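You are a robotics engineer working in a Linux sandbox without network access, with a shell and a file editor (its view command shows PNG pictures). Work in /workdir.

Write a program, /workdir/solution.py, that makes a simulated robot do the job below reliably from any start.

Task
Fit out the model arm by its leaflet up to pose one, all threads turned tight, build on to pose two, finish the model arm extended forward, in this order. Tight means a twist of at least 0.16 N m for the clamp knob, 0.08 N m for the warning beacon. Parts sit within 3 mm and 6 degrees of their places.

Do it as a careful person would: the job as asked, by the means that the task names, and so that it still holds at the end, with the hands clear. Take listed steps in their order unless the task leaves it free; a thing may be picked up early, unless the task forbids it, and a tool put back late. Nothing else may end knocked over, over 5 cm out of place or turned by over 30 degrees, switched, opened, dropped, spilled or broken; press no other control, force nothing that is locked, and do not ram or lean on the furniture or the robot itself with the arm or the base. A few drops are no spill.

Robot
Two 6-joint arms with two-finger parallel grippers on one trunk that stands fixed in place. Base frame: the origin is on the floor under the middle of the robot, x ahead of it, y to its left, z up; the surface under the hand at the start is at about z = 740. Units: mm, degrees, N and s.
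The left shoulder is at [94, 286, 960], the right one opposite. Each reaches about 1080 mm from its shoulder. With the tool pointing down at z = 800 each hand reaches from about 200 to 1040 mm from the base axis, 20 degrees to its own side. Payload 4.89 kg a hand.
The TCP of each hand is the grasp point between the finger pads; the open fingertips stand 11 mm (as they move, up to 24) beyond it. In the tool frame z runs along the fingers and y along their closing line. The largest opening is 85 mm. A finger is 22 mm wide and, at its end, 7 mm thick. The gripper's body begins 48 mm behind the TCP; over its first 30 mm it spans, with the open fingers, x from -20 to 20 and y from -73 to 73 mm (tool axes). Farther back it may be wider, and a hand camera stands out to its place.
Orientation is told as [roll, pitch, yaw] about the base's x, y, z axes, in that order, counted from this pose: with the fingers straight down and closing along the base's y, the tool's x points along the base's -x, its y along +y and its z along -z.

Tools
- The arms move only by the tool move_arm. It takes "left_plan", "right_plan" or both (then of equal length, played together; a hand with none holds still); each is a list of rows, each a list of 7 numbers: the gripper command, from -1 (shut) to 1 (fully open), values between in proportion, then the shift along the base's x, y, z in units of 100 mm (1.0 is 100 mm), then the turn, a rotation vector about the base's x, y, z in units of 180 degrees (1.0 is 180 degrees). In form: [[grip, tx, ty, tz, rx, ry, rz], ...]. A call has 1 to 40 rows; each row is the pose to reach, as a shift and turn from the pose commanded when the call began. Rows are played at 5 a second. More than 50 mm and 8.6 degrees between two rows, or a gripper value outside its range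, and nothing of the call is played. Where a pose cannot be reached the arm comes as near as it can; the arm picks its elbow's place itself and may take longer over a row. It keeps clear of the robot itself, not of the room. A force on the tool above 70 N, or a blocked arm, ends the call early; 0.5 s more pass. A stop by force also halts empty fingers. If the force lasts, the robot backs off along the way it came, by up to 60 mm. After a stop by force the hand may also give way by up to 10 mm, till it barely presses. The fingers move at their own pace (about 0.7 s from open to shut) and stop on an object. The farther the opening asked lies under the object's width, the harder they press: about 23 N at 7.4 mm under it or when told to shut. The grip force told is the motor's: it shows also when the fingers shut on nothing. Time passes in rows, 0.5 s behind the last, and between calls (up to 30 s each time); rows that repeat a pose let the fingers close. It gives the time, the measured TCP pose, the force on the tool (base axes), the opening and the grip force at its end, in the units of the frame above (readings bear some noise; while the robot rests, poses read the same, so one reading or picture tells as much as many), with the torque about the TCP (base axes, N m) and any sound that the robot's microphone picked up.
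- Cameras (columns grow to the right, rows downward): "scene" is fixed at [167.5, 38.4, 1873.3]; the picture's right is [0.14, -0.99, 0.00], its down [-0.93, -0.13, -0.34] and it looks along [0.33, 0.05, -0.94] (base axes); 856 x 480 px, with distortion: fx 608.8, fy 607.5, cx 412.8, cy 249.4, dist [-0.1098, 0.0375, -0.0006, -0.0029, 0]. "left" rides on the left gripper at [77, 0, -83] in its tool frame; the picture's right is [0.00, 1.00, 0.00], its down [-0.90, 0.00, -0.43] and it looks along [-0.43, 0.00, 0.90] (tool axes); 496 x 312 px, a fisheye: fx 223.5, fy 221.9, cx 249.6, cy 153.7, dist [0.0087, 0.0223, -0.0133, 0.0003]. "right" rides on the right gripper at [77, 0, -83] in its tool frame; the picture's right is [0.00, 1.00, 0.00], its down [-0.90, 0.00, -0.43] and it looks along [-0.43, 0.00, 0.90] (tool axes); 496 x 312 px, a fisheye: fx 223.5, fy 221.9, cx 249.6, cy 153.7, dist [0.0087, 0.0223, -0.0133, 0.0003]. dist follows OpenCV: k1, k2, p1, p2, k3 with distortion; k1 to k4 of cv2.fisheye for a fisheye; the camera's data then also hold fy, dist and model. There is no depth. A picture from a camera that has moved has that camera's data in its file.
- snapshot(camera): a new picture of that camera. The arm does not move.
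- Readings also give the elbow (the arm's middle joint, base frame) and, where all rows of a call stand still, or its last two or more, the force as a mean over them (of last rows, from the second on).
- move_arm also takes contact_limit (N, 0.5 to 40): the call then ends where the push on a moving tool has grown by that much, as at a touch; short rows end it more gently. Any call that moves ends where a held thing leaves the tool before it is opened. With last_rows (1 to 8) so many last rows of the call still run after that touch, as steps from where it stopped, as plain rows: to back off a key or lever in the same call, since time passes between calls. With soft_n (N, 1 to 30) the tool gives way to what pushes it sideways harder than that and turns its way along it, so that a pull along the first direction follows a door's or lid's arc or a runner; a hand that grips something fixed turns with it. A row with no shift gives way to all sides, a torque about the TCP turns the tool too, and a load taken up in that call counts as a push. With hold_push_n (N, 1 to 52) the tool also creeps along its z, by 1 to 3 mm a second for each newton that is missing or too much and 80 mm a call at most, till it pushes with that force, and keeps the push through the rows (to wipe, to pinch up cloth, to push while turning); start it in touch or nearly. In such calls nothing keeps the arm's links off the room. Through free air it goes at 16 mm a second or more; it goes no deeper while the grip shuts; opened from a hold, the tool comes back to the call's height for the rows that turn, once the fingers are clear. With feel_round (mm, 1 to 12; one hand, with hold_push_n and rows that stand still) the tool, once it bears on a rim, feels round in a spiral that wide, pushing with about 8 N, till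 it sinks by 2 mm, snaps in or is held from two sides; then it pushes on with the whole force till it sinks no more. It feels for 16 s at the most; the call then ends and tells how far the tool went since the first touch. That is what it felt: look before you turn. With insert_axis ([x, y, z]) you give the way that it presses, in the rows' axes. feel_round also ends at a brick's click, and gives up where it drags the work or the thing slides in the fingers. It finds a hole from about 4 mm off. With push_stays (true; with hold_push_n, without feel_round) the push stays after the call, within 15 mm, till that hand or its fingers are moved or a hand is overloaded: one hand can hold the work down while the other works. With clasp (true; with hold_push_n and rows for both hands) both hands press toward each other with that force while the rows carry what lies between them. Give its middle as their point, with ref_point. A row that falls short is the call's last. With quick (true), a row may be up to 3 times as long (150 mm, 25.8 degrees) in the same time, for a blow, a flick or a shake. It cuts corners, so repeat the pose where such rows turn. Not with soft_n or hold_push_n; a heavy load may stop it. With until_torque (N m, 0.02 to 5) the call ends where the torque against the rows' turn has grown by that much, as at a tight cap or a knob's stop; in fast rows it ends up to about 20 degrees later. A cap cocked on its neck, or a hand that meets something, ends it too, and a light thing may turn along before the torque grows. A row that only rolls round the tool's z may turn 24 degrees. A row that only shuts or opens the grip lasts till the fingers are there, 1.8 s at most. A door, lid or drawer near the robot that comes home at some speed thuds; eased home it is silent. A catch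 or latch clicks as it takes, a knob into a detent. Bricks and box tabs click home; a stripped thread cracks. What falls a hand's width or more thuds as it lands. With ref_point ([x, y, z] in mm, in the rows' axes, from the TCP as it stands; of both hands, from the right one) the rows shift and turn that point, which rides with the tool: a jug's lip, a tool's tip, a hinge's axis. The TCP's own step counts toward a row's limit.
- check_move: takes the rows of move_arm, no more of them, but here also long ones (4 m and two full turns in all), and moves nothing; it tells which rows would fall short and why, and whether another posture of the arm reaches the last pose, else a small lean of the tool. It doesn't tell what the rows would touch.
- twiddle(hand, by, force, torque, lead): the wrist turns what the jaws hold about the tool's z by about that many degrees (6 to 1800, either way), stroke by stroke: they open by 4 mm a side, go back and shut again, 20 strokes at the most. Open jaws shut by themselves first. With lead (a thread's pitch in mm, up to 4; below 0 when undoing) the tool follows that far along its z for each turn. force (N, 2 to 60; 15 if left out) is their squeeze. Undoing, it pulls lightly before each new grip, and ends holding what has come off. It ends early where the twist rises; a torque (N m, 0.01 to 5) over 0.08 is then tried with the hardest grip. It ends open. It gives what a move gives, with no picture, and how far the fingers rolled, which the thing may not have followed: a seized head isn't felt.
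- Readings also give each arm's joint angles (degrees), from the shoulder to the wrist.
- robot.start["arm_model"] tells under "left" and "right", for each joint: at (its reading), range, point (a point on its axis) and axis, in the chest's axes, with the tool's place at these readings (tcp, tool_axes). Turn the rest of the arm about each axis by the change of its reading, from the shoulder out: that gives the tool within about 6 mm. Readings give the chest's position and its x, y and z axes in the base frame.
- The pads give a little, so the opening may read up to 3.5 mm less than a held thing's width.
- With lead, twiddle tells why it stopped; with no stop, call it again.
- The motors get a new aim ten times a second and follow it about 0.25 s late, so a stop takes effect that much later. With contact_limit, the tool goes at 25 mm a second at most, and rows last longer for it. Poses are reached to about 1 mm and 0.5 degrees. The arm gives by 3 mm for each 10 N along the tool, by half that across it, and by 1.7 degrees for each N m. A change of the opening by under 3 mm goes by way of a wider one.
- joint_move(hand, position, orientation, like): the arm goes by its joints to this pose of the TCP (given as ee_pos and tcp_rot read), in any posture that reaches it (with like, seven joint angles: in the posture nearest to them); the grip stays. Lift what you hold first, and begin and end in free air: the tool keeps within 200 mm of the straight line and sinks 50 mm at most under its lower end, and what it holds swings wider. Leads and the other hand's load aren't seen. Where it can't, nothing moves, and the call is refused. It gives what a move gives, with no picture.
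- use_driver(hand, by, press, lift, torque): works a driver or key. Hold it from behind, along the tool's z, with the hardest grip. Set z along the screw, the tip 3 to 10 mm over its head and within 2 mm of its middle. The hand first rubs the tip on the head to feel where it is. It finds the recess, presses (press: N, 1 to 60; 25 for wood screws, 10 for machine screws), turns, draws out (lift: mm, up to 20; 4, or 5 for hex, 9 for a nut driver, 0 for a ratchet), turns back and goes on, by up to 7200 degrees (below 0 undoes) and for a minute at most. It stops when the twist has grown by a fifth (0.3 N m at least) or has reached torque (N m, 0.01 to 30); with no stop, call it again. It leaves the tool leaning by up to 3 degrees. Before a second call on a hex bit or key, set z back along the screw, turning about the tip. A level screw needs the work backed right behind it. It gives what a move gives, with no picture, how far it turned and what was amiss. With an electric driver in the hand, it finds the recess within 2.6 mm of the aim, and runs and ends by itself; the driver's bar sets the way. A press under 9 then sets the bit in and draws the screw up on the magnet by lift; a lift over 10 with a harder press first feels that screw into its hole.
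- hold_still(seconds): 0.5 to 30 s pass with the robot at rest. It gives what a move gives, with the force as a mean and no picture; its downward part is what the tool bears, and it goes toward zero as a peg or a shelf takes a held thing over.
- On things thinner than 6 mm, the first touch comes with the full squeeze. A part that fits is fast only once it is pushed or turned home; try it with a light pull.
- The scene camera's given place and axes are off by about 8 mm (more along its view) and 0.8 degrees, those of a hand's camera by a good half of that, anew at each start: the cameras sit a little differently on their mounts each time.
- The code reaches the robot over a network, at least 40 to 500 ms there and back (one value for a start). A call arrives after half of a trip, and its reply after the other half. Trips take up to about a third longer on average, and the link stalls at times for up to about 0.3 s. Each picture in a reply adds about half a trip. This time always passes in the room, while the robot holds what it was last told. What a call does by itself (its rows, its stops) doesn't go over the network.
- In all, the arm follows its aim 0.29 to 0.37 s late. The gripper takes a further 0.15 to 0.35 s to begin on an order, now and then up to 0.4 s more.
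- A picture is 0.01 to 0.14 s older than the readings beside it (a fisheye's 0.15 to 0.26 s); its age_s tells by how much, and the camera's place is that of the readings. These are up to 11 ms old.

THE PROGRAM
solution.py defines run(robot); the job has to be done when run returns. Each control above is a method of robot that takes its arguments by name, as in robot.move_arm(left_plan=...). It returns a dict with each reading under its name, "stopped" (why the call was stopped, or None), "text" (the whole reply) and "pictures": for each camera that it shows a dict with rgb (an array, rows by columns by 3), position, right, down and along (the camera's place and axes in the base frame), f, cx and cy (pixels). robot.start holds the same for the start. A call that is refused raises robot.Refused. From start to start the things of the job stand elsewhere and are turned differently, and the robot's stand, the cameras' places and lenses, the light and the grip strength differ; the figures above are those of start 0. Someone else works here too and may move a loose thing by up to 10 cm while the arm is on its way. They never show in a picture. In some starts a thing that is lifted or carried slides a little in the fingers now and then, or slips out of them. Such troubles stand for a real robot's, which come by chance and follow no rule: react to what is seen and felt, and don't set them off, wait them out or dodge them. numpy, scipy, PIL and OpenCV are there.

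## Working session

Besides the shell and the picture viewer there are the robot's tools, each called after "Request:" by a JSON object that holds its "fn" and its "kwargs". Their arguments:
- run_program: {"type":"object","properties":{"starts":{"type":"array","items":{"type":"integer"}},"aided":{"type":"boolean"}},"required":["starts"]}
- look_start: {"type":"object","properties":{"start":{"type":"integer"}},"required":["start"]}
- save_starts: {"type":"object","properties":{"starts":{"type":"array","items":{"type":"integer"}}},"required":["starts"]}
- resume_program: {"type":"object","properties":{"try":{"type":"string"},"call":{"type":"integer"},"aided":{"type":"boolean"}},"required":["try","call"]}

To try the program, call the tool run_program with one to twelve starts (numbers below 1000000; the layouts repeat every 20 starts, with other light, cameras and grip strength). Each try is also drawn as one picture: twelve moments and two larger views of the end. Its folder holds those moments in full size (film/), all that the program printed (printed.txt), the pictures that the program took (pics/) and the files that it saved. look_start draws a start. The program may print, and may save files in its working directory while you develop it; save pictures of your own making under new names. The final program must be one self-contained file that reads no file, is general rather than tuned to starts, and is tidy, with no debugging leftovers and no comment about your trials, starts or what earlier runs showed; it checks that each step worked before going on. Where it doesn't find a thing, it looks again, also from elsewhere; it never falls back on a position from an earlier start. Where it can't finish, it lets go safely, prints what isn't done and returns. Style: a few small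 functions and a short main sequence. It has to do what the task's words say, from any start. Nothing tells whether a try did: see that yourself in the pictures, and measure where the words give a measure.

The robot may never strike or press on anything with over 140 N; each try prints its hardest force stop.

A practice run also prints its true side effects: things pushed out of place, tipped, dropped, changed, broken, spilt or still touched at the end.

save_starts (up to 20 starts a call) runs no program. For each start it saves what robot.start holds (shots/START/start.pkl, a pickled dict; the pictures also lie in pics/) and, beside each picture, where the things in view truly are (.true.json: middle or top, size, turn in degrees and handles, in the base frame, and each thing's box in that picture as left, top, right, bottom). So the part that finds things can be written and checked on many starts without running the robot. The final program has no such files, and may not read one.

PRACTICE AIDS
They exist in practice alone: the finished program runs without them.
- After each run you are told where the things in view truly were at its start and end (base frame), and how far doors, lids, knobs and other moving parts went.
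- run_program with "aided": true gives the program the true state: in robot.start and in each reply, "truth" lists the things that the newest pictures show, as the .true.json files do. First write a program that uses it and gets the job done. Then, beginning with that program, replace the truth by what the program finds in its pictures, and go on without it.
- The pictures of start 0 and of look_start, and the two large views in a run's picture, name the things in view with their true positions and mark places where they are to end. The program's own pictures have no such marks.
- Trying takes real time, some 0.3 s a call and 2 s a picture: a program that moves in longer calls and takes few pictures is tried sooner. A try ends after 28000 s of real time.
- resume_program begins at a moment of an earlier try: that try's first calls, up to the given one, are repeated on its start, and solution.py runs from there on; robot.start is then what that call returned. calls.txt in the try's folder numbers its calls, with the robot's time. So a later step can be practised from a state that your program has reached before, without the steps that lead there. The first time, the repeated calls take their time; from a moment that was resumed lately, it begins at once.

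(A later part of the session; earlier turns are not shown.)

```bash
cd /workdir && sed -n 520,1050p solution.py
```

```text
        self.lit = bent[..., 0] < 1.02
        self.lit[[0, 1, -2, -1]] = self.lit[:, [0, 1, -2, -1]] = False
        self.mount, self.shift = np.zeros(6), np.zeros(3)
        self.white = None

    def project(self, local):
        aside = np.hypot(local[..., :1], local[..., 1:2]) + 1e-9
        angle = np.arctan2(aside, local[..., 2:])
        return local[..., :2] / aside * angle * np.polyval(self.bend, angle ** 2) * self.focal + self.centre

    def pose(self, told, mount=None, shift=None):
        """The true pose for a pose that a picture tells."""
        mount = self.mount if mount is None else mount
        return frame(self.shift if shift is None else shift) @ told @ frame(mount[:3], mount[3:])


class View:
    """One picture of a hand's camera."""

    def __init__(self, picture, camera, gap):
        self.camera, self.gap = camera, gap
        self.rgb = picture["rgb"].astype(np.float32)
        axes = Rotation.from_matrix(np.c_[picture["right"], picture["down"], picture["along"]])
        self.told = frame(picture["position"], axes.as_rotvec(degrees=True))
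        self.trial = None
        self.load = []  # what is held and hides the things behind it

    @property
    def pose(self):
        return self.camera.pose(self.told) if self.trial is None else self.trial

    def moved(self, pose):
        """The same picture, supposed to be taken from that pose."""
        view = copy.copy(self)
        view.trial = pose
        return view

    @property
    def eye(self):
        return self.pose[:3, 3]

    @property
    def tool(self):
        return frame(self.camera.shift) @ self.told @ np.linalg.inv(CAMERA_MOUNT)

    @property
    def gripper(self):
        return [(self.tool, gripper_solids(self.gap)), *self.load]

    def project(self, points, pose=None):
        pose = self.pose if pose is None else pose
        return self.camera.project((points - pose[:3, 3]) @ pose[:3, :3])

    def pick_out(self, image, points):
        """What an image of this view holds where the points show; its border stands for all outside."""
        pixels = np.rint(self.project(points)).astype(int)
        return image[pixels[..., 1].clip(0, image.shape[0] - 1), pixels[..., 0].clip(0, image.shape[1] - 1)]

    def on_level(self, pixels, height):
        """Where the rays of the pixels meet a level plane."""
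        pixels = np.rint(pixels).astype(int)
        rays = self.camera.rays[pixels[..., 1], pixels[..., 0]] @ self.pose[:3, :3].T
        return self.eye + rays * ((height - self.eye[2]) / np.minimum(rays[..., 2:], -0.01))

    def free(self):
        """The pixels that show the room, not the gripper or the lens's rim."""
        rays = self.camera.rays[::2, ::2]
        covered = hidden(self.gripper, self.eye, carry(self.pose, 300 * rays.reshape(-1, 3))).reshape(rays.shape[:2])
        return self.camera.lit & (cv2.resize(covered.astype(np.uint8), self.camera.lit.shape[::-1]) == 0)

    def colours(self):
        """Each pixel's index in COLOURS. A camera's first view, mostly of the mat, sets its white."""
        if self.camera.white is None:
            below = self.camera.rays @ self.pose[2, :3] < -0.8
            self.camera.white = MAT / np.median(self.rgb[self.free & below], axis=0)
        rgb = (cv2.GaussianBlur(self.rgb, (0, 0), 0.6) * self.camera.white).astype(np.float32)
        hue, saturation, value = cv2.split(cv2.cvtColor(rgb, cv2.COLOR_RGB2HSV))
        greenish = rgb @ (-0.5, 1, -0.5) > 0.09 * rgb.mean(2)
        mat = greenish & (hue > 85) & (hue < 190) & (saturation < 0.33) & (value > 0.3)
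        if (mat & self.free).mean() > 0.05:
            value = value / np.median(value[mat & self.free])
        strong = (saturation > 0.33) & (value > 0.22)
        tints = 4 + np.digitize((hue + 30) % 360 - 30, (14, 39, 90, 180, 245))
        return np.select([~self.free, strong, mat, value < 0.63], [0, tints, 1, 2], 3).astype(np.uint8)

    def blobs(self, colour):
        """The middle and the size in pixels of each patch of a colour."""
        stats, middles = cv2.connectedComponentsWithStats((self.colours == COLOURS.index(colour)).astype(np.uint8))[2:]
        return middles[1:], stats[1:, cv2.CC_STAT_AREA]


# ---------------------------------------------------------------- finding things by their colours

def likeness(expected):
    """How well each of COLOURS agrees with what a surface is expected to show."""
    agrees = {"around": {"mat": 1.0, "light": 0.6, "black": 0.3}, "black": {"black": 1.0, "light": 0.2},
              "light": {"light": 1.0, "black": 0.3}, "steel": {"light": 1.0, "black": 0.6, "mat": 0.4},
              "grey": {"light": 1.0}, "beige": {"light": 1.0, "yellow": 0.5}}.get(expected, {expected: 1.0})
    return np.array([agrees.get(colour, 0.0) for colour in COLOURS])


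def sketch(bodies, eye, cells):
    """Dots on the bodies as the eye sees them, and in a ring round them, by their expected colour."""
    corners = np.concatenate([carry(pose, solid.corners) for pose, solids in bodies for solid in solids])
    middle = (corners.min(0) + corners.max(0)) / 2
    radius = np.linalg.norm(corners - middle, axis=1).max()
    across = np.linalg.svd([middle - eye])[2][1:]
    steps = np.linspace(-1, 1, cells) * radius * (1 + 10 / cells)
    dots = middle + np.dstack(np.meshgrid(steps, steps)).reshape(-1, 2) @ across
    shares = entries(bodies, eye, dots)
    colours = np.array([None] + [solid.colour for _, solids in bodies for solid in solids])[shares.argmin(0)]
    hit = np.isfinite(shares.min(0))
    dots[hit] = eye + shares.min(0)[hit, None] * (dots[hit] - eye)
    grids = {colour: (colours == colour).reshape(cells, cells).astype(np.uint8) for colour in set(colours) - {None}}
    depths = {colour: cv2.distanceTransform(grid, cv2.DIST_L2, 3).ravel() for colour, grid in grids.items()}
    sketched = {colour: dots[depth > min(1.5, depth.max() - 0.5)] for colour, depth in depths.items()}
    apart = cv2.distanceTransform((~hit).reshape(cells, cells).astype(np.uint8), cv2.DIST_L2, 3).ravel()
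    return {**sketched, "around": dots[(apart > 2.5) & (apart < 4.2)]}


def match(views, bodies, shifts, others=(), cells=30):
    """For each shift of the bodies, how well the views' colours agree with them, from 0 to 1."""
    agreed, seen, shown = {}, {}, 0.0
    for view in views:
        sketched = sketch(bodies, view.eye, cells)
        for colour, dots in sketched.items():
            open_dots = dots[~hidden(others, view.eye, dots)]
            found = view.pick_out(view.colours, open_dots + shifts[:, None])
            agreed[colour] = agreed.get(colour, 0) + likeness(colour)[found].sum(1)
            seen[colour] = seen.get(colour, 0) + (found > 0).sum(1)
            shown = shown + (found > 0).sum(1) / sum(map(len, sketched.values()))
    weights = np.array([np.sqrt(count + 1) for count in seen.values()])
    means = np.array([agreed[colour] / (count + 1) for colour, count in seen.items()])
    return np.exp((weights * np.log(0.95 * means + 0.05)).sum(0) / weights.sum(0)) * np.minimum(shown / 0.7, 1)


def best_match(views, place, poses, reach, others=(), cells=30):
    """Of the poses, shifted level by up to reach, the one where place(pose) agrees best: its score and it."""
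    steps = np.linspace(-reach, reach, 7)
    shifts = grid(steps, steps, [0])
    scores = np.array([match(views, place(pose), shifts, others, cells) for pose in poses])
    which, shift = np.unravel_index(scores.argmax(), scores.shape)
    return scores.max(), frame(shifts[shift]) @ poses[which]


def patches(views, colour, height, size):
    """Places at a height where a view shows a patch of the colour, about that many mm across."""
    found = []
    for view in views:
        middles, areas = view.blobs(colour)
        points = view.on_level(middles, height)
        distances = np.linalg.norm(points - view.eye, axis=1)
        across = np.sqrt(areas) * distances / view.camera.focal[0]
        keep = (areas > 5) & (across > 0.25 * size) & (across < 2 * size) & (distances < 700)
        found += zip(distances[keep], points[keep])
    places = []
    for _, point in sorted(found, key=lambda pair: pair[0]):
        if all(np.linalg.norm(point - place) > 12 for place in places):
            places.append(point)
    return places


def views_of(views, point, others=(), count=3):
    """The nearest views that show the point."""
    showing = [view for view in views
               if view.pick_out(view.free, point) and not hidden(others, view.eye, point[None])[0]]
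    return sorted(showing, key=lambda view: np.linalg.norm(view.eye - point))[:count]


def spot_base(world, views):
    """The base's pose, starting from the yellow collar of the stop button; None if it doesn't show."""
    collar = next(solid for solid in LINKS["base"] if solid.colour == "yellow").middle
    found = [(0.0, None)]
    for point in patches(views, "yellow", world.table + collar[2], 30):
        poses = [frame(point) @ spin(yaw) @ frame(-collar) for yaw in range(-20, 21, 10)]
        near = views_of(views, poses[2][:3, 3])
        if near and match(near[:1], [(poses[2], LINKS["base"])], np.zeros((1, 3)))[0] > 0.25:
            found.append(best_match(near, world.model, poses, 12, cells=50))
    score, pose = max(found, key=lambda pair: pair[0])
    return pose if score > 0.6 else None


def part_candidates(world, part, views):
    """Each place where the part may lie, as a score and a pose."""
    model = world.model()
    mark = next(solid for solid in part.solids if solid.colour == part.colour).middle
    found = []
    for rank, rest in enumerate(part.rests if part.dropped else part.rests[:1]):
        for point in patches(views, part.colour, world.table + carry(rest, [mark])[0, 2], part.width()):
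            near = views_of(views, point, model)
            if near and world.is_free(point):
                poses = frame((*point[:2], world.floor(point))) @ part.headings(rest, mark)
                score, pose = best_match(near, lambda pose: [(pose, part.solids)], poses, 9, model)
                doubts = sum(np.linalg.norm(point - place) < 35 for place in part.not_at)
                found.append((score - 0.02 * bool(rank) - 0.08 * doubts, pose))
    return found


def coincide(one, other):
    """Whether of two pairs of a part and its pose either has its centre in the other."""
    return any(solid.distance(carry(np.linalg.inv(pose) @ inner_pose, [inner.centre]))[0] < 4
               for (part, pose), (inner, inner_pose) in ((one, other), (other, one)) for solid in part.solids)


def spot_parts(world, views):
    """Share the places out among the loose parts so that all agree best; a part that doesn't show gets none."""
    parts, places, offers = world.loose(), [], {}
    found = [(score, part, pose) for part in parts
             for score, pose in part_candidates(world, part, views) if score > 0.55]
    for score, part, pose in sorted(found, key=lambda entry: -entry[0]):
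        place = next((k for k, other in enumerate(places) if coincide((part, pose), other)), len(places))
        places += [(part, pose)] * (place == len(places))
        offers.setdefault((parts.index(part), place), (score, pose))
    gains = np.zeros((len(parts), len(places) + len(parts)))
    for pair, (score, _) in offers.items():
        gains[pair] = score - 0.55
    for index, place in zip(*linear_sum_assignment(gains, maximize=True)):
        parts[index].pose = offers.get((index, place), (0, None))[1]


def map_clutter(world, views):
    """Mark as clutter every wide patch of the table where the views don't show the mat."""
    x, y = np.meshgrid(np.arange(0, 1400, CELL), np.arange(-900, 900, CELL), indexing="ij")
    cells = np.c_[x.ravel(), y.ravel(), np.full(x.size, world.table)]
    shown = np.array([view.pick_out(view.colours, cells) * ~hidden(world.model(), view.eye, cells) for view in views])
    mat = (shown == COLOURS.index("mat")).sum(0) > 0.6 * (shown > 0).sum(0)
    plate = LINKS["base"][0].distance(carry(np.linalg.inv(world.base), cells)) < 25
    covered = (cv2.blur(1.0 * (~mat & ~plate).reshape(x.shape) * (x > 330), (9, 9)) > 0.5).astype(np.uint8)
    covered = cv2.morphologyEx(covered, cv2.MORPH_OPEN, np.ones((19, 19)))
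    world.apart = CELL * (cv2.distanceTransform(1 - covered, cv2.DIST_L2, 5)
                          - cv2.distanceTransform(covered, cv2.DIST_L2, 5))


# ---------------------------------------------------------------- measuring by edges

HELD = 0.001  # the spread of a number that a fit is not to change


def outlines(view, bodies, others, pixels=2.5, keep=None):
    """For each body, points on its edges that the view shows and their directions, in the body's frame."""
    samples = []
    for pose, solids in bodies:
        eye = carry(np.linalg.inv(pose), [view.eye])[0]
        edges = [solid.outline(eye, pixels * np.linalg.norm(solid.middle - eye) / view.camera.focal[0])
                 for solid in solids if solid.colour]
        points, directions = (np.concatenate(lists) for lists in zip(*edges))
        placed = carry(pose, points)
        shown = view.pick_out(view.camera.lit, placed) & ~hidden([*bodies, *others, *view.gripper], view.eye, placed)
        shown &= keep(placed) if keep else True
        samples.append((points[shown], directions[shown]))
    return samples


def edge_normals(view, pose, points, directions):
    """The pixels of edge points, and the unit vectors across the edges in the picture."""
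    pixels = view.project(carry(pose, points))
    along = unit(view.project(carry(pose, points + 0.1 * directions)) - pixels)
    return pixels, along[..., ::-1] * (-1, 1)


def edge_strength(view, pixels, normals, steps):
    """How much the colour changes across the edges, at that many pixels beside them."""
    def colour(across, along):
        at = pixels[:, None] + across[:, None] * normals[:, None] + along * normals[:, None, ::-1] * (-1, 1)
        return cv2.remap(view.rgb, at.astype(np.float32), None, cv2.INTER_CUBIC)
    return np.linalg.norm(sum(colour(steps + 0.75, k) - colour(steps - 0.75, k) for k in (-0.7, 0, 0.7)) / 3, axis=2)


def find_edges(view, pixels, normals, reach):
    """The nearest strong edge across each pixel, and how far it may be trusted."""
    steps = np.arange(-reach - 0.25, reach + 0.3, 0.25)
    strength = edge_strength(view, pixels, normals, steps)
    before, here, after = strength[:, :-2], strength[:, 1:-1], strength[:, 2:]
    nearness = np.exp(-(steps[1:-1] / reach) ** 2)
    merit = np.where((here >= before) & (here > after), np.minimum(here, 80) * nearness, 0)
    best = np.arange(len(pixels)), merit.argmax(1)
    between = (before - after)[best] / np.minimum((before - 2 * here + after)[best], -1e-6)
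    trust = np.clip((here[best] - 7) / 25, 0, 1) * (merit[best] > 0)
    return pixels + (steps[1:-1][best[1]] + 0.125 * between.clip(-1, 1))[:, None] * normals, trust


def aligned(view, bodies):
    """The view, moved sideways to where the bodies' colours and edges agree with it best."""
    shifts = grid(range(-18, 19, 2), range(-18, 19, 2)) @ view.pose[:3, :2].T
    edges = edge_scores([view], bodies, shifted(np.eye(4), shifts), beside=(-0.8, 0, 0.8))
    return view.moved(shifted(view.pose, -shifts[np.argmax(edges * match([view], bodies, shifts, cells=50))]))


def fit(views, place, spread, others=(), reaches=(4, 3, 2, 1.5, 1.5), stand=lambda x, view: view.pose, start=None,
        keep=None, align=False):
    """The numbers x, each expected within its spread of 0, that lay the edges of place(x) on those in the views.

    Also gives the share of the edges that were found there. With align, the views may be far off to begin with.
    """
    x = np.zeros(len(spread)) if start is None else np.array(start, float)
    prior = 2.0 / np.square(spread)
    for count, reach in enumerate(reaches):
        bodies, seen = place(x), []
        for view in views:
            view = view.moved(stand(x, view))
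            view = aligned(view, bodies) if align and not count else view
            for index, (points, directions) in enumerate(outlines(view, bodies, others, keep=keep)):
                if len(points):
                    pixels, normals = edge_normals(view, bodies[index][0], points, directions)
                    seen.append((view, index, points, normals, *find_edges(view, pixels, normals, reach)))
        if not seen:
            return x, 0.0

        def misses(x):
            placed = place(x)
            return np.concatenate([((view.project(carry(placed[index][0], points), stand(x, view)) - found)
                                    * normals).sum(1) for view, index, points, normals, found, _ in seen])

        trust, miss = np.concatenate([entry[-1] for entry in seen]), misses(x)
        slopes = np.transpose([(misses(x + step) - miss) / 0.01 for step in 0.01 * np.eye(len(x))])
        change = np.zeros(len(x))
        for _ in range(10):
            weighted = slopes.T * trust / (1 + ((miss + slopes @ change) / (0.25 * reach)) ** 2)
            change = -np.linalg.solve(weighted @ slopes + np.diag(prior), weighted @ miss + prior * x)
        x = x + change
    return x, np.mean((trust > 0) & (abs(miss + slopes @ change) < 1))


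def edge_scores(views, bodies, motions, others=(), beside=(0,)):
    """For each small motion of the bodies, how strong their edges show there or some pixels beside, from 0 to 1."""
    total, count = np.zeros(len(motions)), 10
    for view in views:
        for (pose, _), (points, directions) in zip(bodies, outlines(view, bodies, others, pixels=4)):
            for chunk in np.array_split(np.arange(len(motions)), len(motions) // 40 + 1) if len(points) else ():
                pixels, normals = edge_normals(view, motions[chunk] @ pose, points, directions)
                strength = edge_strength(view, pixels.reshape(-1, 2), normals.reshape(-1, 2), np.array(beside))
                total[chunk] += np.tanh(strength.max(1) / 30).reshape(len(chunk), -1).sum(1)
            count += len(points)
    return total / count


def best_edges(views, solids, poses, shifts, others=()):
    """Of the poses, each with each shift, the one where the solids' edges show best: its score and it."""
    scores = np.array([edge_scores(views, [(pose, solids)], shifted(np.eye(4), shifts), others) for pose in poses])
    which, shift = np.unravel_index(scores.argmax(), scores.shape)
    return scores.max(), shifted(poses[which], shifts[shift])


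def calibrate(world, views, reaches, joint_spread):
    """Fit the base, its joints, the cameras' mounts and the offset between the arms to the views."""
    cameras = list(dict.fromkeys(view.camera for view in views))

    def base(x):
        return frame(x[:3]) @ world.base @ spin(x[3])

    def angles(x):
        return {name: angle + change for (name, angle), change in zip(world.angles.items(), x[4:8])}

    def mounting(x, camera):
        index = cameras.index(camera)
        return x[11 + 6 * index:17 + 6 * index], x[8:11] * index

    spread = [15, 15, 3, 5] + [joint_spread] * 4 + [0.7] * 3 + [3, 3, 7, 0.4, 0.4, 0.4] * 2
    x, share = fit(views, lambda x: world.model(base(x), **angles(x)), spread, reaches=reaches, align=True,
                   stand=lambda x, view: view.camera.pose(view.told, *mounting(x, view.camera)),
                   start=np.r_[np.zeros(8), cameras[1].shift, cameras[0].mount, cameras[1].mount])
    world.base, world.angles = base(x), angles(x)
    for camera in cameras:
        camera.mount, camera.shift = mounting(x, camera)
    return share


def nudged(part, pose, shift=(0, 0, 0), turn=(0, 0, 0)):
    """The part's pose, shifted and turned about its centre along the outer axes."""
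    centre = carry(pose, [part.centre])[0]
    return frame(centre + shift, turn) @ frame(-centre) @ pose


def shows(views, part, pose, others):
    """How well the colours agree with the part being there."""
    return match(views, [(pose, part.solids)], np.zeros((1, 3)), others)[0]


def square_turn(view, pose, height):
    """How far a small square at that height on the axis of the pose is turned, by the directions of its edges."""
    steps = np.arange(-10, 10.1, 0.25)
    points = grid(steps, steps, [height])
    pixels = view.project(carry(pose, points)).reshape(len(steps), -1, 2).astype(np.float32)
    face = cv2.remap(view.rgb, pixels, None, cv2.INTER_CUBIC)[..., 1]
    along_x, along_y = np.gradient(cv2.GaussianBlur(face, (0, 0), 1.2))
    slopes = (along_x + 1j * along_y).ravel()[np.hypot(*points.T[:2]) < 9.5]
    return np.angle((abs(slopes) ** 2 * np.exp(4j * np.angle(slopes))).sum(), deg=True) / 4


def shows_bore(view, pose):
    """Whether the underside of a part in this pose shows as a dark spot in a lighter ring."""
    spot, ring = (np.median(view.pick_out(view.rgb, carry(pose, np.c_[circle(radius), np.zeros(32)])).sum(1))
                  for radius in (1.5, 9))
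    return spot < 0.85 * ring


def search_loose(world, part, views, rests=()):
    """Correct the pose of a loose part that is known to some 10 mm, and that may lie in any of these ways."""
    others, spot, found = world.bodies(part), frame((*part.place[:2], world.floor(part.place))), []
    for poses in [spot @ part.headings(rest, part.centre) for rest in rests] or [[part.pose]]:
        pose = best_match(views, lambda pose: [(pose, part.solids)], poses, 12, others)[1]
        yaws = range(-45, 45, 5) if not part.round or abs(pose[2, 2]) < 0.99 else [0]
        poses = [nudged(part, pose, turn=(0, 0, yaw)) for yaw in yaws]
        score, pose = best_edges(views, part.solids, poses, grid(range(-5, 6), range(-5, 6), [0]), others)
        found.append((score * shows(views, part, pose, others), pose))
    part.pose = max(found, key=lambda pair: pair[0])[1]


def measure_loose(world, part, views):
    """Measure a loose part that is known to 2 mm; tells how well the last of the views shows it, from 0 to 1."""
    others, pose, floor = world.bodies(part), part.pose, world.floor(part.place)

    def placed(x):
        return part.resting(nudged(part, pose, (*x[:2], 0), (0, 0, x[3])) @ frame(turn=(0, x[4], 0)), floor + x[2])

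    lying = abs(pose[2, 2]) < 0.99
    spread = (2, 2, 0.5, 25 if lying or not part.round else HELD, 5 if part.dropped and lying else HELD)
    x, share = fit(views, lambda x: [(placed(x), part.solids)], spread, others, reaches=(5, 4, 3, 2, 1.5, 1.5))
    part.pose = placed(x)
    if part.round and part.folds and part.pose[2, 2] > 0.9:
        sights = np.array([view.eye - part.pose[:3, 3] for view in views])
        steepest = views[np.argmax(sights[:, 2] / np.square(sights).sum(1))]
        part.pose = part.pose @ spin(square_turn(steepest, part.pose, part.corners[:, 2].max()))
    return shows(views[-1:], part, part.pose, others) if share > 0.4 else 0.0


def measure_held(part, grip, view):
    """Where a held part is in the tool frame now: it may have slid or turned between the pads."""
    def held(x):
        return [(view.tool @ nudged(part, grip, x[:3], (0, x[3], 0)), part.solids)]

    def merits(x, slides=np.zeros((1, 3))):
        return edge_scores([view], held(x), shifted(np.eye(4), slides @ view.tool[:3, :3].T), beside=(-0.6, 0.6))

    steps, turns = np.arange(-8, 8.1, 0.8), np.arange(-21, 22, 3)
    slides = grid(steps, [0], steps)
    table = np.array([merits((0, 0, 0, turn), slides) - 0.003 * abs(turn) for turn in turns])
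    turn, slide = np.unravel_index((table - 0.004 * np.linalg.norm(slides, axis=1)).argmax(), table.shape)
    stayed = fit([view], held, (0.7, 0.3, 0.7, 0.7), reaches=(3, 2, 1.5, 1.5))[0]
    slid = fit([view], held, (4, 0.3, 4, 6), reaches=(2, 1.5, 1.5), start=[*slides[slide], turns[turn]])[0]
    return np.linalg.inv(view.tool) @ held(slid if merits(slid) > merits(stayed) + 0.13 else stayed)[0][0]


def fit_model(world, views, spread, **options):
    """The joint angles and the base's place, each corrected within its spread to what the views show."""
    def state(x):
        return dict(zip(JOINTS, x[:4] + list(world.angles.values())), base=frame(x[4:]) @ world.base)

    return state(fit(views, lambda x: world.model(**state(x)), spread, **options)[0])


def measure_joints(world, views):
    """Measure the joint angles, however far off they are; the small wrist's by the last view, which is side-on."""
    changes = np.arange(-34, 34.1, 0.5)
    for joint in JOINTS:
        poses = np.array([world.links(**{joint: world.angles[joint] + change})[joint] for change in changes])
        motions = poses @ np.linalg.inv(world.links()[joint])
        scores = edge_scores(views, world.model(beyond=joint), motions, world.model())
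        world.angles[joint] += changes[np.argmax(scores - 0.006 * np.minimum(abs(changes), 15))]
    for showing, spread in ((views, (3, 3, 3, 3, 1, 1, 1)), (views[-1:], (HELD, HELD, HELD, 5, 1, 1, 1))):
        state = fit_model(world, showing, spread)
        world.angles = {joint: state[joint] for joint in JOINTS}


def measure_seat(world, part, views):
    """The part's seat as these views show it, by the edges near it alone.

    The wrist's seats show from above, which tells less of their height than the joint angles do.
    """
    spread = (1, HELD, HELD, HELD, 1.5, 1.5, HELD) if part.link == "wrist" else (1, 1, 1, 3, 1.5, 1.5, 1.5)
    middle, reach = world.seat(part)[:3, 3], 80 if part.link == "base" else 50
    state = fit_model(world, views, spread, reaches=(4, 3, 2, 1.5, 1.5, 1.2),
                      keep=lambda points: np.linalg.norm(points - middle, axis=1) < reach)
    return world.links(**state)[part.link] @ part.seat


def measure_seated(world, part, views):
    """How far the part stands off its seat; None if it isn't there."""
    seat = world.seat(part)
    others = [body for body in world.model() if body[1] is not part.solids]
    pose = best_edges(views, part.solids, [seat], np.outer(np.arange(-3, part.depth + 4), seat[:3, 2]), others)[1]
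    x, share = fit(views, lambda x: [(pose @ frame(x), part.solids)], (0.7, 0.7, 3), others)
    pose = pose @ frame(x)
    return (pose - seat)[:3, 3] @ seat[:3, 2] if share > 0.4 and shows(views, part, pose, others) > 0.5 else None


# ---------------------------------------------------------------- a hand

HIGH = 380.0  # above the table, clear of the upright model


class Hand:
    """One arm with its gripper and camera."""

    def __init__(self, robot, side, world):
        self.robot, self.side, self.world = robot, side, world
        self.arm = Kinematics(side, robot.start)
        self.camera = Camera(robot.start["pictures"][side])
        self.reading, self.sounds = robot.start, []
        self.opening = WIDEST
        self.held = self.grip = None  # a part, and its pose in the tool frame
        self.bias = self.read("ee_pos") - View(robot.start["pictures"][side], self.camera, WIDEST).tool[:3, 3]
        self.goal, self.aim = self.pose, self.told  # where the hand was sent last, and what it was told for that
        self.allowance = np.zeros(6)  # for the arm's error

    def read(self, name):
        return np.array(self.reading[f"{self.side}_{name}"], float)

    @property
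    def told(self):
        return tool_pose(self.read("ee_pos"), *self.read("tcp_rot"))

    @property
    def pose(self):
        return shifted(self.told, self.camera.shift - self.bias)

    @property
    def gap(self):
        return float(min(self.read("finger_gap"), WIDEST))

    @property
    def holding(self):
        return self.held is not None and self.opening == 0 and self.gap > self.held.width(self.grip[1, :3]) - 6

    def call(self, tool, **arguments):
        """Use one of the robot's tools; tells why it was stopped, if it was."""
        try:
            self.reading = getattr(self.robot, tool)(**arguments)
        except self.robot.Refused as refusal:
```

```bash
cd /workdir && sed -n 1050,1420p solution.py
```

```text
        except self.robot.Refused as refusal:
            raise Trouble(f"{tool} was refused: {refusal}") from refusal
        self.sounds += [line for line in self.reading["text"].splitlines() if line.startswith("heard")]
        if self.reading["stopped"] or tool == "twiddle":
            self.goal, self.aim, self.allowance = self.pose, self.told, np.zeros(6)
        return self.reading["stopped"]

    def look(self):
        self.call("hold_still", seconds=0.5)
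        view = View(self.robot.snapshot(camera=self.side)["pictures"][self.side], self.camera, self.gap)
        self.bias += 0.3 * (self.pose - view.tool)[:3, 3]
        return view

    def play(self, poses, openings=None, **options):
        """One row for each pose. The rows allow for the arm's present error, most of which outlasts a short move."""
        if np.linalg.norm(self.read("wrist_force")) < 4:
            self.allowance = steps_between(self.aim, self.told) * 75 / (100 + distance_between(self.pose, poses[-1]))
        steps = steps_between(self.aim, shifted(poses, self.bias - self.camera.shift)) - self.allowance
        grips = 2 * np.broadcast_to(self.opening if openings is None else openings, len(poses)) / WIDEST - 1
        rows = np.c_[grips, steps / np.repeat((100, 180), 3)]
        stopped = self.call("move_arm", **{f"{self.side}_plan": rows.tolist()}, **options)
        if not stopped:
            self.goal, self.aim = poses[-1], stepped(self.aim, steps[-1])
        return stopped

    def follow(self, path, step=40.0, turn=7.5, **options):
        """Move through the poses in rows of even pace; tells why it was stopped, if it was."""
        path = np.array([self.goal, *path])
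        lengths = distance_between(path[:-1], path[1:])
        marks = np.r_[0, np.cumsum(np.maximum(lengths / step, angle_between(path[:-1], path[1:]) / turn) + 1e-6)]
        times = np.linspace(0, marks[-1], int(marks[-1]) + 2)[1:]
        rows = np.tile(np.eye(4), (len(times), 1, 1))
        rows[:, :3, 3] = np.transpose([np.interp(times, marks, path[:, k, 3]) for k in range(3)])
        rows[:, :3, :3] = Slerp(marks, Rotation.from_matrix(path[:, :3, :3]))(times).as_matrix()
        for chunk in np.array_split(rows, (len(rows) + 19) // 20):
            stopped = self.play(np.r_[chunk, chunk[-1:]], **options)
            if stopped:
                return stopped
        return None

    def open(self, opening):
        self.opening = float(np.clip(opening, 0, WIDEST))
        self.play(self.goal[None])

    def room(self, poses, gap, bodies, load=()):
        """For each pose, the room round each ball of the arm and of its load, and the slack of its joints."""
        joints, links = self.arm.solve(poses)
        balls = np.r_[gripper_balls(gap), np.reshape(load, (-1, 4))]
        placed = np.dstack([carry(poses, balls[:, :3]), np.tile(balls[:, 3], (len(poses), 1))])
        return self.world.room(np.concatenate([placed, links], 1), bodies), self.arm.slack(joints)

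    def ways(self, start, end):
        """Lists of poses to pass through: straight, or away from the model, over it and in front of it."""
        ends, base = np.array([start, end]), self.world.base[:3, 3]
        ways = [[start, end]]
        for away, height, front in itertools.product((0, 50), (0, 110, 180, 260, HIGH), (1000, -150, -260)):
            cleared = shifted(ends, away * unit((ends[:, :3, 3] - base) * (1, 1, 0)))
            raised = shifted(cleared, np.outer(np.maximum(base[2] + height - ends[:, 2, 3], 0), (0, 0, 1)))
            drawn = shifted(raised, np.outer(np.minimum(base[0] + front - cleared[:, 0, 3], 0), (1, 0, 0)))
            ways += [[start, *drawn, end], [start, cleared[0], raised[0], *drawn, raised[1], cleared[1], end]]
        lengths = [sum(distance_between(*pair) for pair in itertools.pairwise(way)).round() for way in ways]
        return [ways[index] for index in np.unique(lengths, return_index=True)[1]]

    def route(self, end):
        """The shortest roomy path to the pose, or else the roomiest; None if there is none."""
        start, bodies = self.pose, self.world.bodies(self.held)
        solids = self.held.solids if self.held else ()
        load = [(*carry(self.grip, [solid.middle])[0], 0.8 * solid.radius) for solid in solids]
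        ends = np.array([start, end])
        margins = self.room(ends, self.gap, bodies, load)[0].min(1) - 1
        most, roomiest = min(margins.min(), 5), None
        for way in self.ways(start, end):
            path = np.concatenate([self.arm.sweep(*pair) for pair in itertools.pairwise(way)])
            room, slack = self.room(path, self.gap, bodies, load)
            wanted = np.minimum((margins + 0.05 * distance_between(path[:, None], ends)).min(1), 14)
            if slack.min() > -2 and (room.min(1) > wanted).all():
                return path
            if slack.min() > -2 and room.min() > most:
                most, roomiest = room.min() + 0.5, path
        return roomiest

    def reach_any(self, poses):
        """Go to the first of the poses that there is a way to; gives that way, or None."""
        path = next((path for path in map(self.route, poses) if path is not None), None)
        if path is not None:
            self.go(path)
        return path

    def travel(self, *poses):
        """Go to one of the poses; where there is no way from here, try from roomier places nearby."""
        for _ in range(4):
            if self.reach_any(poses) is not None:
                return
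            nearby = shifted(self.pose, 60 * grid((-1, 0, 1), (0, -1, 1), (1, 0)))
            room = self.room(nearby, self.gap, self.world.bodies(self.held))[0].min(1)
            self.reach_any(nearby[np.argsort(-room, kind="stable")])
        raise Trouble(f"the {self.side} hand has no clear way")

    def go(self, path, **options):
        """Follow a path that should be free."""
        stopped = self.follow(path, **options)
        if stopped or distance_between(self.pose, path[-1]) > 14:
            raise Trouble(f"the {self.side} hand was held up: {stopped or 'out of reach'}")

    def park(self):
        self.travel(tool_pose((430, 500 * self.arm.sign, self.world.table + HIGH)))

    def look_at(self, target, pitch, yaw=0, distance=210, part=None):
        """A view of the target, from as near to that direction as is clear and as lets the loose part there show."""
        choices = grid(range(-60, 21, 10), range(-90, 91, 15), (0, 40, 90, 150))
        costs = abs(choices - (pitch, yaw, 0)) @ (1, 0.5, 0.3)
        choices, costs = choices[costs.argsort()[:250]], np.sort(costs)[:250]
        poses = np.array([tool_pose(target, 0, *choice[:2]) for choice in choices])
        sights = unit(CAMERA_MOUNT[:3, 2] - 0.15 * CAMERA_MOUNT[:3, 1]) * (distance + choices[:, 2:])
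        poses = poses @ shifted(np.eye(4), -sights - CAMERA_MOUNT[:3, 3])
        room, slack = self.room(poses, self.gap, self.world.bodies(self.held))
        clear = np.flatnonzero((room.min(1) > 20) & (slack > 5))
        if part:
            others, marks = self.world.bodies(part), carry(part.pose, part.corners[::5])
            costs[clear] += [200 * hidden(others, eye, marks).mean() for eye in (poses[clear] @ CAMERA_MOUNT)[:, :3, 3]]
        self.travel(*poses[sorted(clear, key=costs.item)[:6]])
        return self.look()


# ---------------------------------------------------------------- choosing grips

SPARE = 14.0  # how much wider than a thing the fingers open to take it
LOOSE = 8.0  # and to leave it
APPROACH = 70.0  # from how far they come in a straight line
DROP = 4.0  # from how high a part is let go if the fingers cannot come lower
STROKE = 115  # of the wrist on a thread
PITCH = 1.25  # of the threads
LEAD_IN = 4.5  # how far a threaded part slides on before its thread takes
UP = np.array([0.0, 0.0, 1.0])


def closings(part, directions):
    """The tool's yaw and the part's width along each of these directions in the part that is level."""
    for direction in directions:
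        x, y, z = part.pose[:3, :3] @ direction
        if abs(z) < 0.13:
            yield np.degrees(np.arctan2(-x, y)), part.width(direction)


def crosswise(part, step):
    return closings(part, [spin(turn)[:3, 1] for turn in range(0, 360, step if part.round else 90)])


def grasps(part):
    """Tool poses that grip the part deeply across its axis, with the fingertips just off the table."""
    lying = abs(part.pose[2, 2]) < 0.5  # then the fingers are kept from sticking out beyond its face
    middle = carry(part.pose, [(0, 0, max(part.middle, 14.5 * lying))])[0]
    height = max(middle[2] - 9, part.foot(part.pose) + 2.5)
    poses = []
    for (yaw, width), lean in itertools.product(crosswise(part, 15), range(-55, 56, 5)):
        aside = np.clip(lean / 4, -9, 9)
        tip = (*middle[:2], height + (11 - abs(aside)) * abs(np.sin(np.radians(lean))))
        poses.append(tool_pose(tip, 0, lean, yaw) @ frame((aside, 0, -fingertip(width))))
    return np.array(poses).reshape(-1, 4, 4)


def pinches(part):
    """Tool poses that grip the part with the very tips, to tip it over or to get it out of a tight place."""
    points = carry(part.pose, [(0, 0, part.middle), (0, 0, (part.middle + part.centre[2]) / 2)])
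    holds = list(itertools.product(points, crosswise(part, 45)))
    holds += itertools.product([part.place], closings(part, (UP, -UP)))
    return np.array([tool_pose(point, 0, lean, yaw) @ frame((aside, 0, 4 - fingertip(width)))
                     for point, (yaw, width) in holds for aside in (-6, -3, 0, 3, 6)
                     for lean in (-65, -55, -45, -35, -20, 0, 20, 35, 45, 55, 65)]).reshape(-1, 4, 4)


def untried(part, tools):
    """The tool poses, but for those that close as two did that failed on this part."""
    failed = np.reshape(part.bad_grasps, (-1, 1, 4, 4))
    alike = (distance_between(tools, failed) < 30) & (abs((tools * failed)[..., :3, 1].sum(-1)) > 0.95)
    return tools[alike.sum(0) < 2]


def strain(hand, paths, gap, bodies):
    """For each row of tool poses, a cost that grows near things and near joint limits; infinite if it is blocked."""
    slack = hand.arm.slack(hand.arm.solve(paths.reshape(-1, 4, 4))[0]).reshape(paths.shape[:2]).min(1)
    costs = np.where(slack > 0, np.maximum(20 - slack, 0) / 5, np.inf)
    reached = np.flatnonzero(slack > 0)
    if len(reached):
        room = hand.room(paths[reached].reshape(-1, 4, 4), gap, bodies)[0].reshape(len(reached), paths.shape[1], -1)
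        costs[reached] += np.square(np.maximum(14 - room.min(1), 0)).sum(1) / 150
        costs[reached[room.min((1, 2)) < 0.5]] = np.inf
    return costs


def awkwardness(poses):
    """A cost that favours a tool that points down, with its camera towards the robot."""
    return 10 * (1 + poses[..., 2, 2]) + 1 - poses[..., 1, 1]


def approaches(tools):
    return np.stack([backed(tools, distance) for distance in (0, 20, 45, APPROACH)], 1)


def deliveries(tools, way_out, threaded):
    """The poses that each tool pose is reached through along the way out, and turned through on a thread."""
    poses = [shifted(tools, way_out * distance) for distance in (0, 15, 40, APPROACH)]
    if threaded:
        poses += [shifted(tools, way_out * height) @ spin(angle)
                  for angle in range(0, STROKE + 6, 15) for height in (0, 8)]
    return np.stack(poses, 1)


def choose_grip(hands, part, tools, bodies, goals, way_out=UP, threaded=False):
    """The best hand and grip to bring the part to one of the goals, with that goal's index; None if none will do."""
    tools = untried(part, tools)
    grips = np.linalg.inv(tools) @ part.pose
    ends = goals @ np.linalg.inv(grips)[:, None]
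    widths = part.width(grips[:, 1, :3]).round(-1)
    best, choice = np.inf, None
    for hand, width in itertools.product(hands, set(widths)):
        alike = np.flatnonzero(widths == width)
        width = part.width(grips[alike[0], 1, :3])
        taking = np.full(len(tools), np.inf)
        taking[alike] = strain(hand, approaches(tools[alike]), width + SPARE, bodies) + awkwardness(tools[alike])
        usable = np.isfinite(taking)[:, None] & (ends[..., 2, 2] < (-0.999 if threaded else -0.3))
        if not usable.any():
            continue
        _, first, same = np.unique(ends[usable].round(1) + 0.0, return_index=True, return_inverse=True, axis=0)
        paths = deliveries(ends[usable][first], way_out, threaded)
        giving = strain(hand, paths, width + (SPARE if threaded else LOOSE), bodies)
        giving[hand.room(paths[:, 0], width, bodies)[0].min(1) < 0] = np.inf
        grasp, goal = np.nonzero(usable)
        costs = giving[same] + awkwardness(ends[usable])
        costs += taking[grasp] - hand.arm.sign * (part.pose[1, 3] + goals[0, 1, 3]) / 600
        if costs.min() < best:
            best, choice = costs.min(), (hand, grips[grasp[costs.argmin()]], goal[costs.argmin()])
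    return choice


def resting_places(world, part):
    """Sets of poses for the part at a free spot on the table, the best first.

    Best is the usual way up. Any other way it is to point elsewhere each time, till a grip can right it.
    """
    def poses(rest, yaws):
        return np.concatenate([spot @ spin(yaw) @ rest @ part.alike() for yaw in yaws])

    spot, (usual, *others), any_way = frame(world.free_spot(part)), part.rests, range(0, 360, 45)
    return ([poses(usual, any_way)] + [poses(rest, [90 + 135 * part.moves]) for rest in others[:1]]
            + [poses(rest, any_way) for rest in others])


def choose_move(hands, part, aside=False, ignored=()):
    """A hand, a grip and the part's turn on its seat; None if no grip will do.

    There is no turn if the part is to go aside, or must first be laid down better.
    """
    world = hands[0].world
    seat, bodies = world.seat(part), world.bodies(part, *ignored)
    peg_unseen = part.round and part.folds and part.pose[2, 2] < 0.9  # a square peg's turn shows from above only
    if part.perched or not (aside or peg_unseen):
        turns = np.eye(4)[None] if part.perched else part.alike()
        choice = choose_grip(hands, part, grasps(part), bodies, seat @ turns, seat[:3, 2], bool(part.torque))
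        if choice:
            return *choice[:2], turns[choice[2]]
    for goals in () if part.perched else resting_places(world, part):
        for grips, height in ((grasps, 0), (pinches, 0), (pinches, DROP)):
            choice = choose_grip(hands, part, grips(part), bodies, shifted(goals, UP * height))
            if choice:
                return *choice[:2], None
    return None


def need_move(hands, part, aside=False):
    move = choose_move(hands, part, aside)
    if move is None:
        part.bad_grasps.clear()
        raise Trouble(f"no grip takes the {part.name}")
    return move


def in_the_way(hands, part):
    """The loose parts round this one or round its seat, nearest first, if they make the work on it harder."""
    def ease(ignored):
        move = choose_move(hands, part, ignored=ignored)
        return 0 if move is None else 1 if move[2] is None else 2

    world = hands[0].world
    ends = np.array([part.place, world.seat(part)[:3, 3]])
    apart = {other: np.linalg.norm(other.place - ends, axis=1).min() for other in world.lying(part)}
    near = sorted((other for other in apart if apart[other] < 110), key=apart.get)
    return near if near and (now := ease(())) < 2 and ease(near) > now else []


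def choose_rest(hand):
    """The best pose to let go of the held part in."""
    bodies, places = hand.world.bodies(hand.held), resting_places(hand.world, hand.held)
    for goals, height in [*itertools.product(places, (0, DROP)), *itertools.product(places, [15])]:
        tools = shifted(goals @ np.linalg.inv(hand.grip), UP * height)
        costs = strain(hand, deliveries(tools, UP, False), hand.gap + LOOSE, bodies) + awkwardness(tools)
        if np.isfinite(costs.min()):
            return shifted(goals[costs.argmin()], UP * height)
    raise Trouble(f"there is no place for the {hand.held.name}")


# To turn a joint: the link that is held, its middle along the hinge, distances along it, its thickness and its width.
HOLDS = {"waist": ("shoulder", -5, (45, 55), 20, 46.5), "shoulder": ("shoulder", -5, (55, 65), 20, 45.5),
         "elbow": ("elbow", 15, (45, 55), 17.4, 37), "wrist": ("wrist", 15, (29, 32), None, 36)}


def choose_hold(hands, joint, angle):
    """The best hand and grip to turn a joint to the angle, with the link's width there.

    The fingers close on the link's narrow sides, so that they can twist it without levering on the joints below.
    For the waist they must lie nearly flat on them, or they would slip round the link's corners.
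    """
    world = hands[0].world
    link, middle, distances, thickness, breadth = HOLDS[joint]
    stages = [{joint: stage} for stage in np.linspace(world.angles[joint], angle, 5)]
    best, choice = np.inf, None
    for hand, skew in itertools.product(hands, (0, -10, 10) if joint == "waist" else (0, -25, 25, -35, 35, -45, 45)):
        width = np.dot(abs(spin(skew)[1, :2]), (thickness, breadth)) if thickness else breadth
        holds = np.array([spin(skew) @ tool_pose((0, 0, distance), 0, lean - 90) @ spin(flip)
                          for distance in distances for lean in (0, 10, 20, 35) for flip in (0, 180)])
        holds = shifted(backed(holds, fingertip(width) - 15), (middle, 0, 0))
        costs = np.full(len(holds), abs(skew) / 12 if thickness else 0.0)
        for stage in stages:
            tools = world.links(**stage)[link] @ holds
            paths = approaches(tools) if stage in (stages[0], stages[-1]) else tools[:, None]
            effort = strain(hand, paths, width + SPARE, world.bodies(**stage)) + 0.3 * awkwardness(tools)
            costs += effort / len(stages)
        if costs.min() < best:
            best, choice = costs.min(), (hand, holds[costs.argmin()], width)
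    if choice is None:
        raise Trouble(f"no grip turns the {joint}")
    return choice


# ---------------------------------------------------------------- the bench

class Bench:
    """The two hands and what they know. One hand works while the other waits aside."""

    def __init__(self, robot):
        self.world = World(table=740.0)
        self.hands = [Hand(robot, side, self.world) for side in ("left", "right")]
        self.hand = self.hands[0]
        self.unchecked = None  # a part that was let go of and has not been looked at yet, and whether it felt fast

    def use(self, hand):
        if hand is not self.hand:
            self.hand.park()
            self.hand = hand
        return hand

    def overview(self, lines=(700, 500)):
        """Views of the whole table from high up."""
        views = []
        for hand in sorted(self.hands, key=lambda hand: hand is not self.hand):
            self.use(hand).open(WIDEST)
            for x, y in ((lines[1], 350), (lines[0], 350), (lines[0], 110), (lines[1], 110)):
                hand.travel(tool_pose((x, y * hand.arm.sign + 25, self.world.table + HIGH)))
                views.append(hand.look())
        return views

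    def survey(self):
        """Find the model and what stands round it, and learn how the cameras sit on the hands."""
        world = self.world
        for hand in self.hands:
            hand.go([shifted(hand.pose, (0, 0, world.table + HIGH - hand.pose[2, 3]))])
        self.hands[1].park()
        views = self.overview()
        base = spot_base(world, views)
        if base is None:
            views += self.overview(lines=(800, 400))
```

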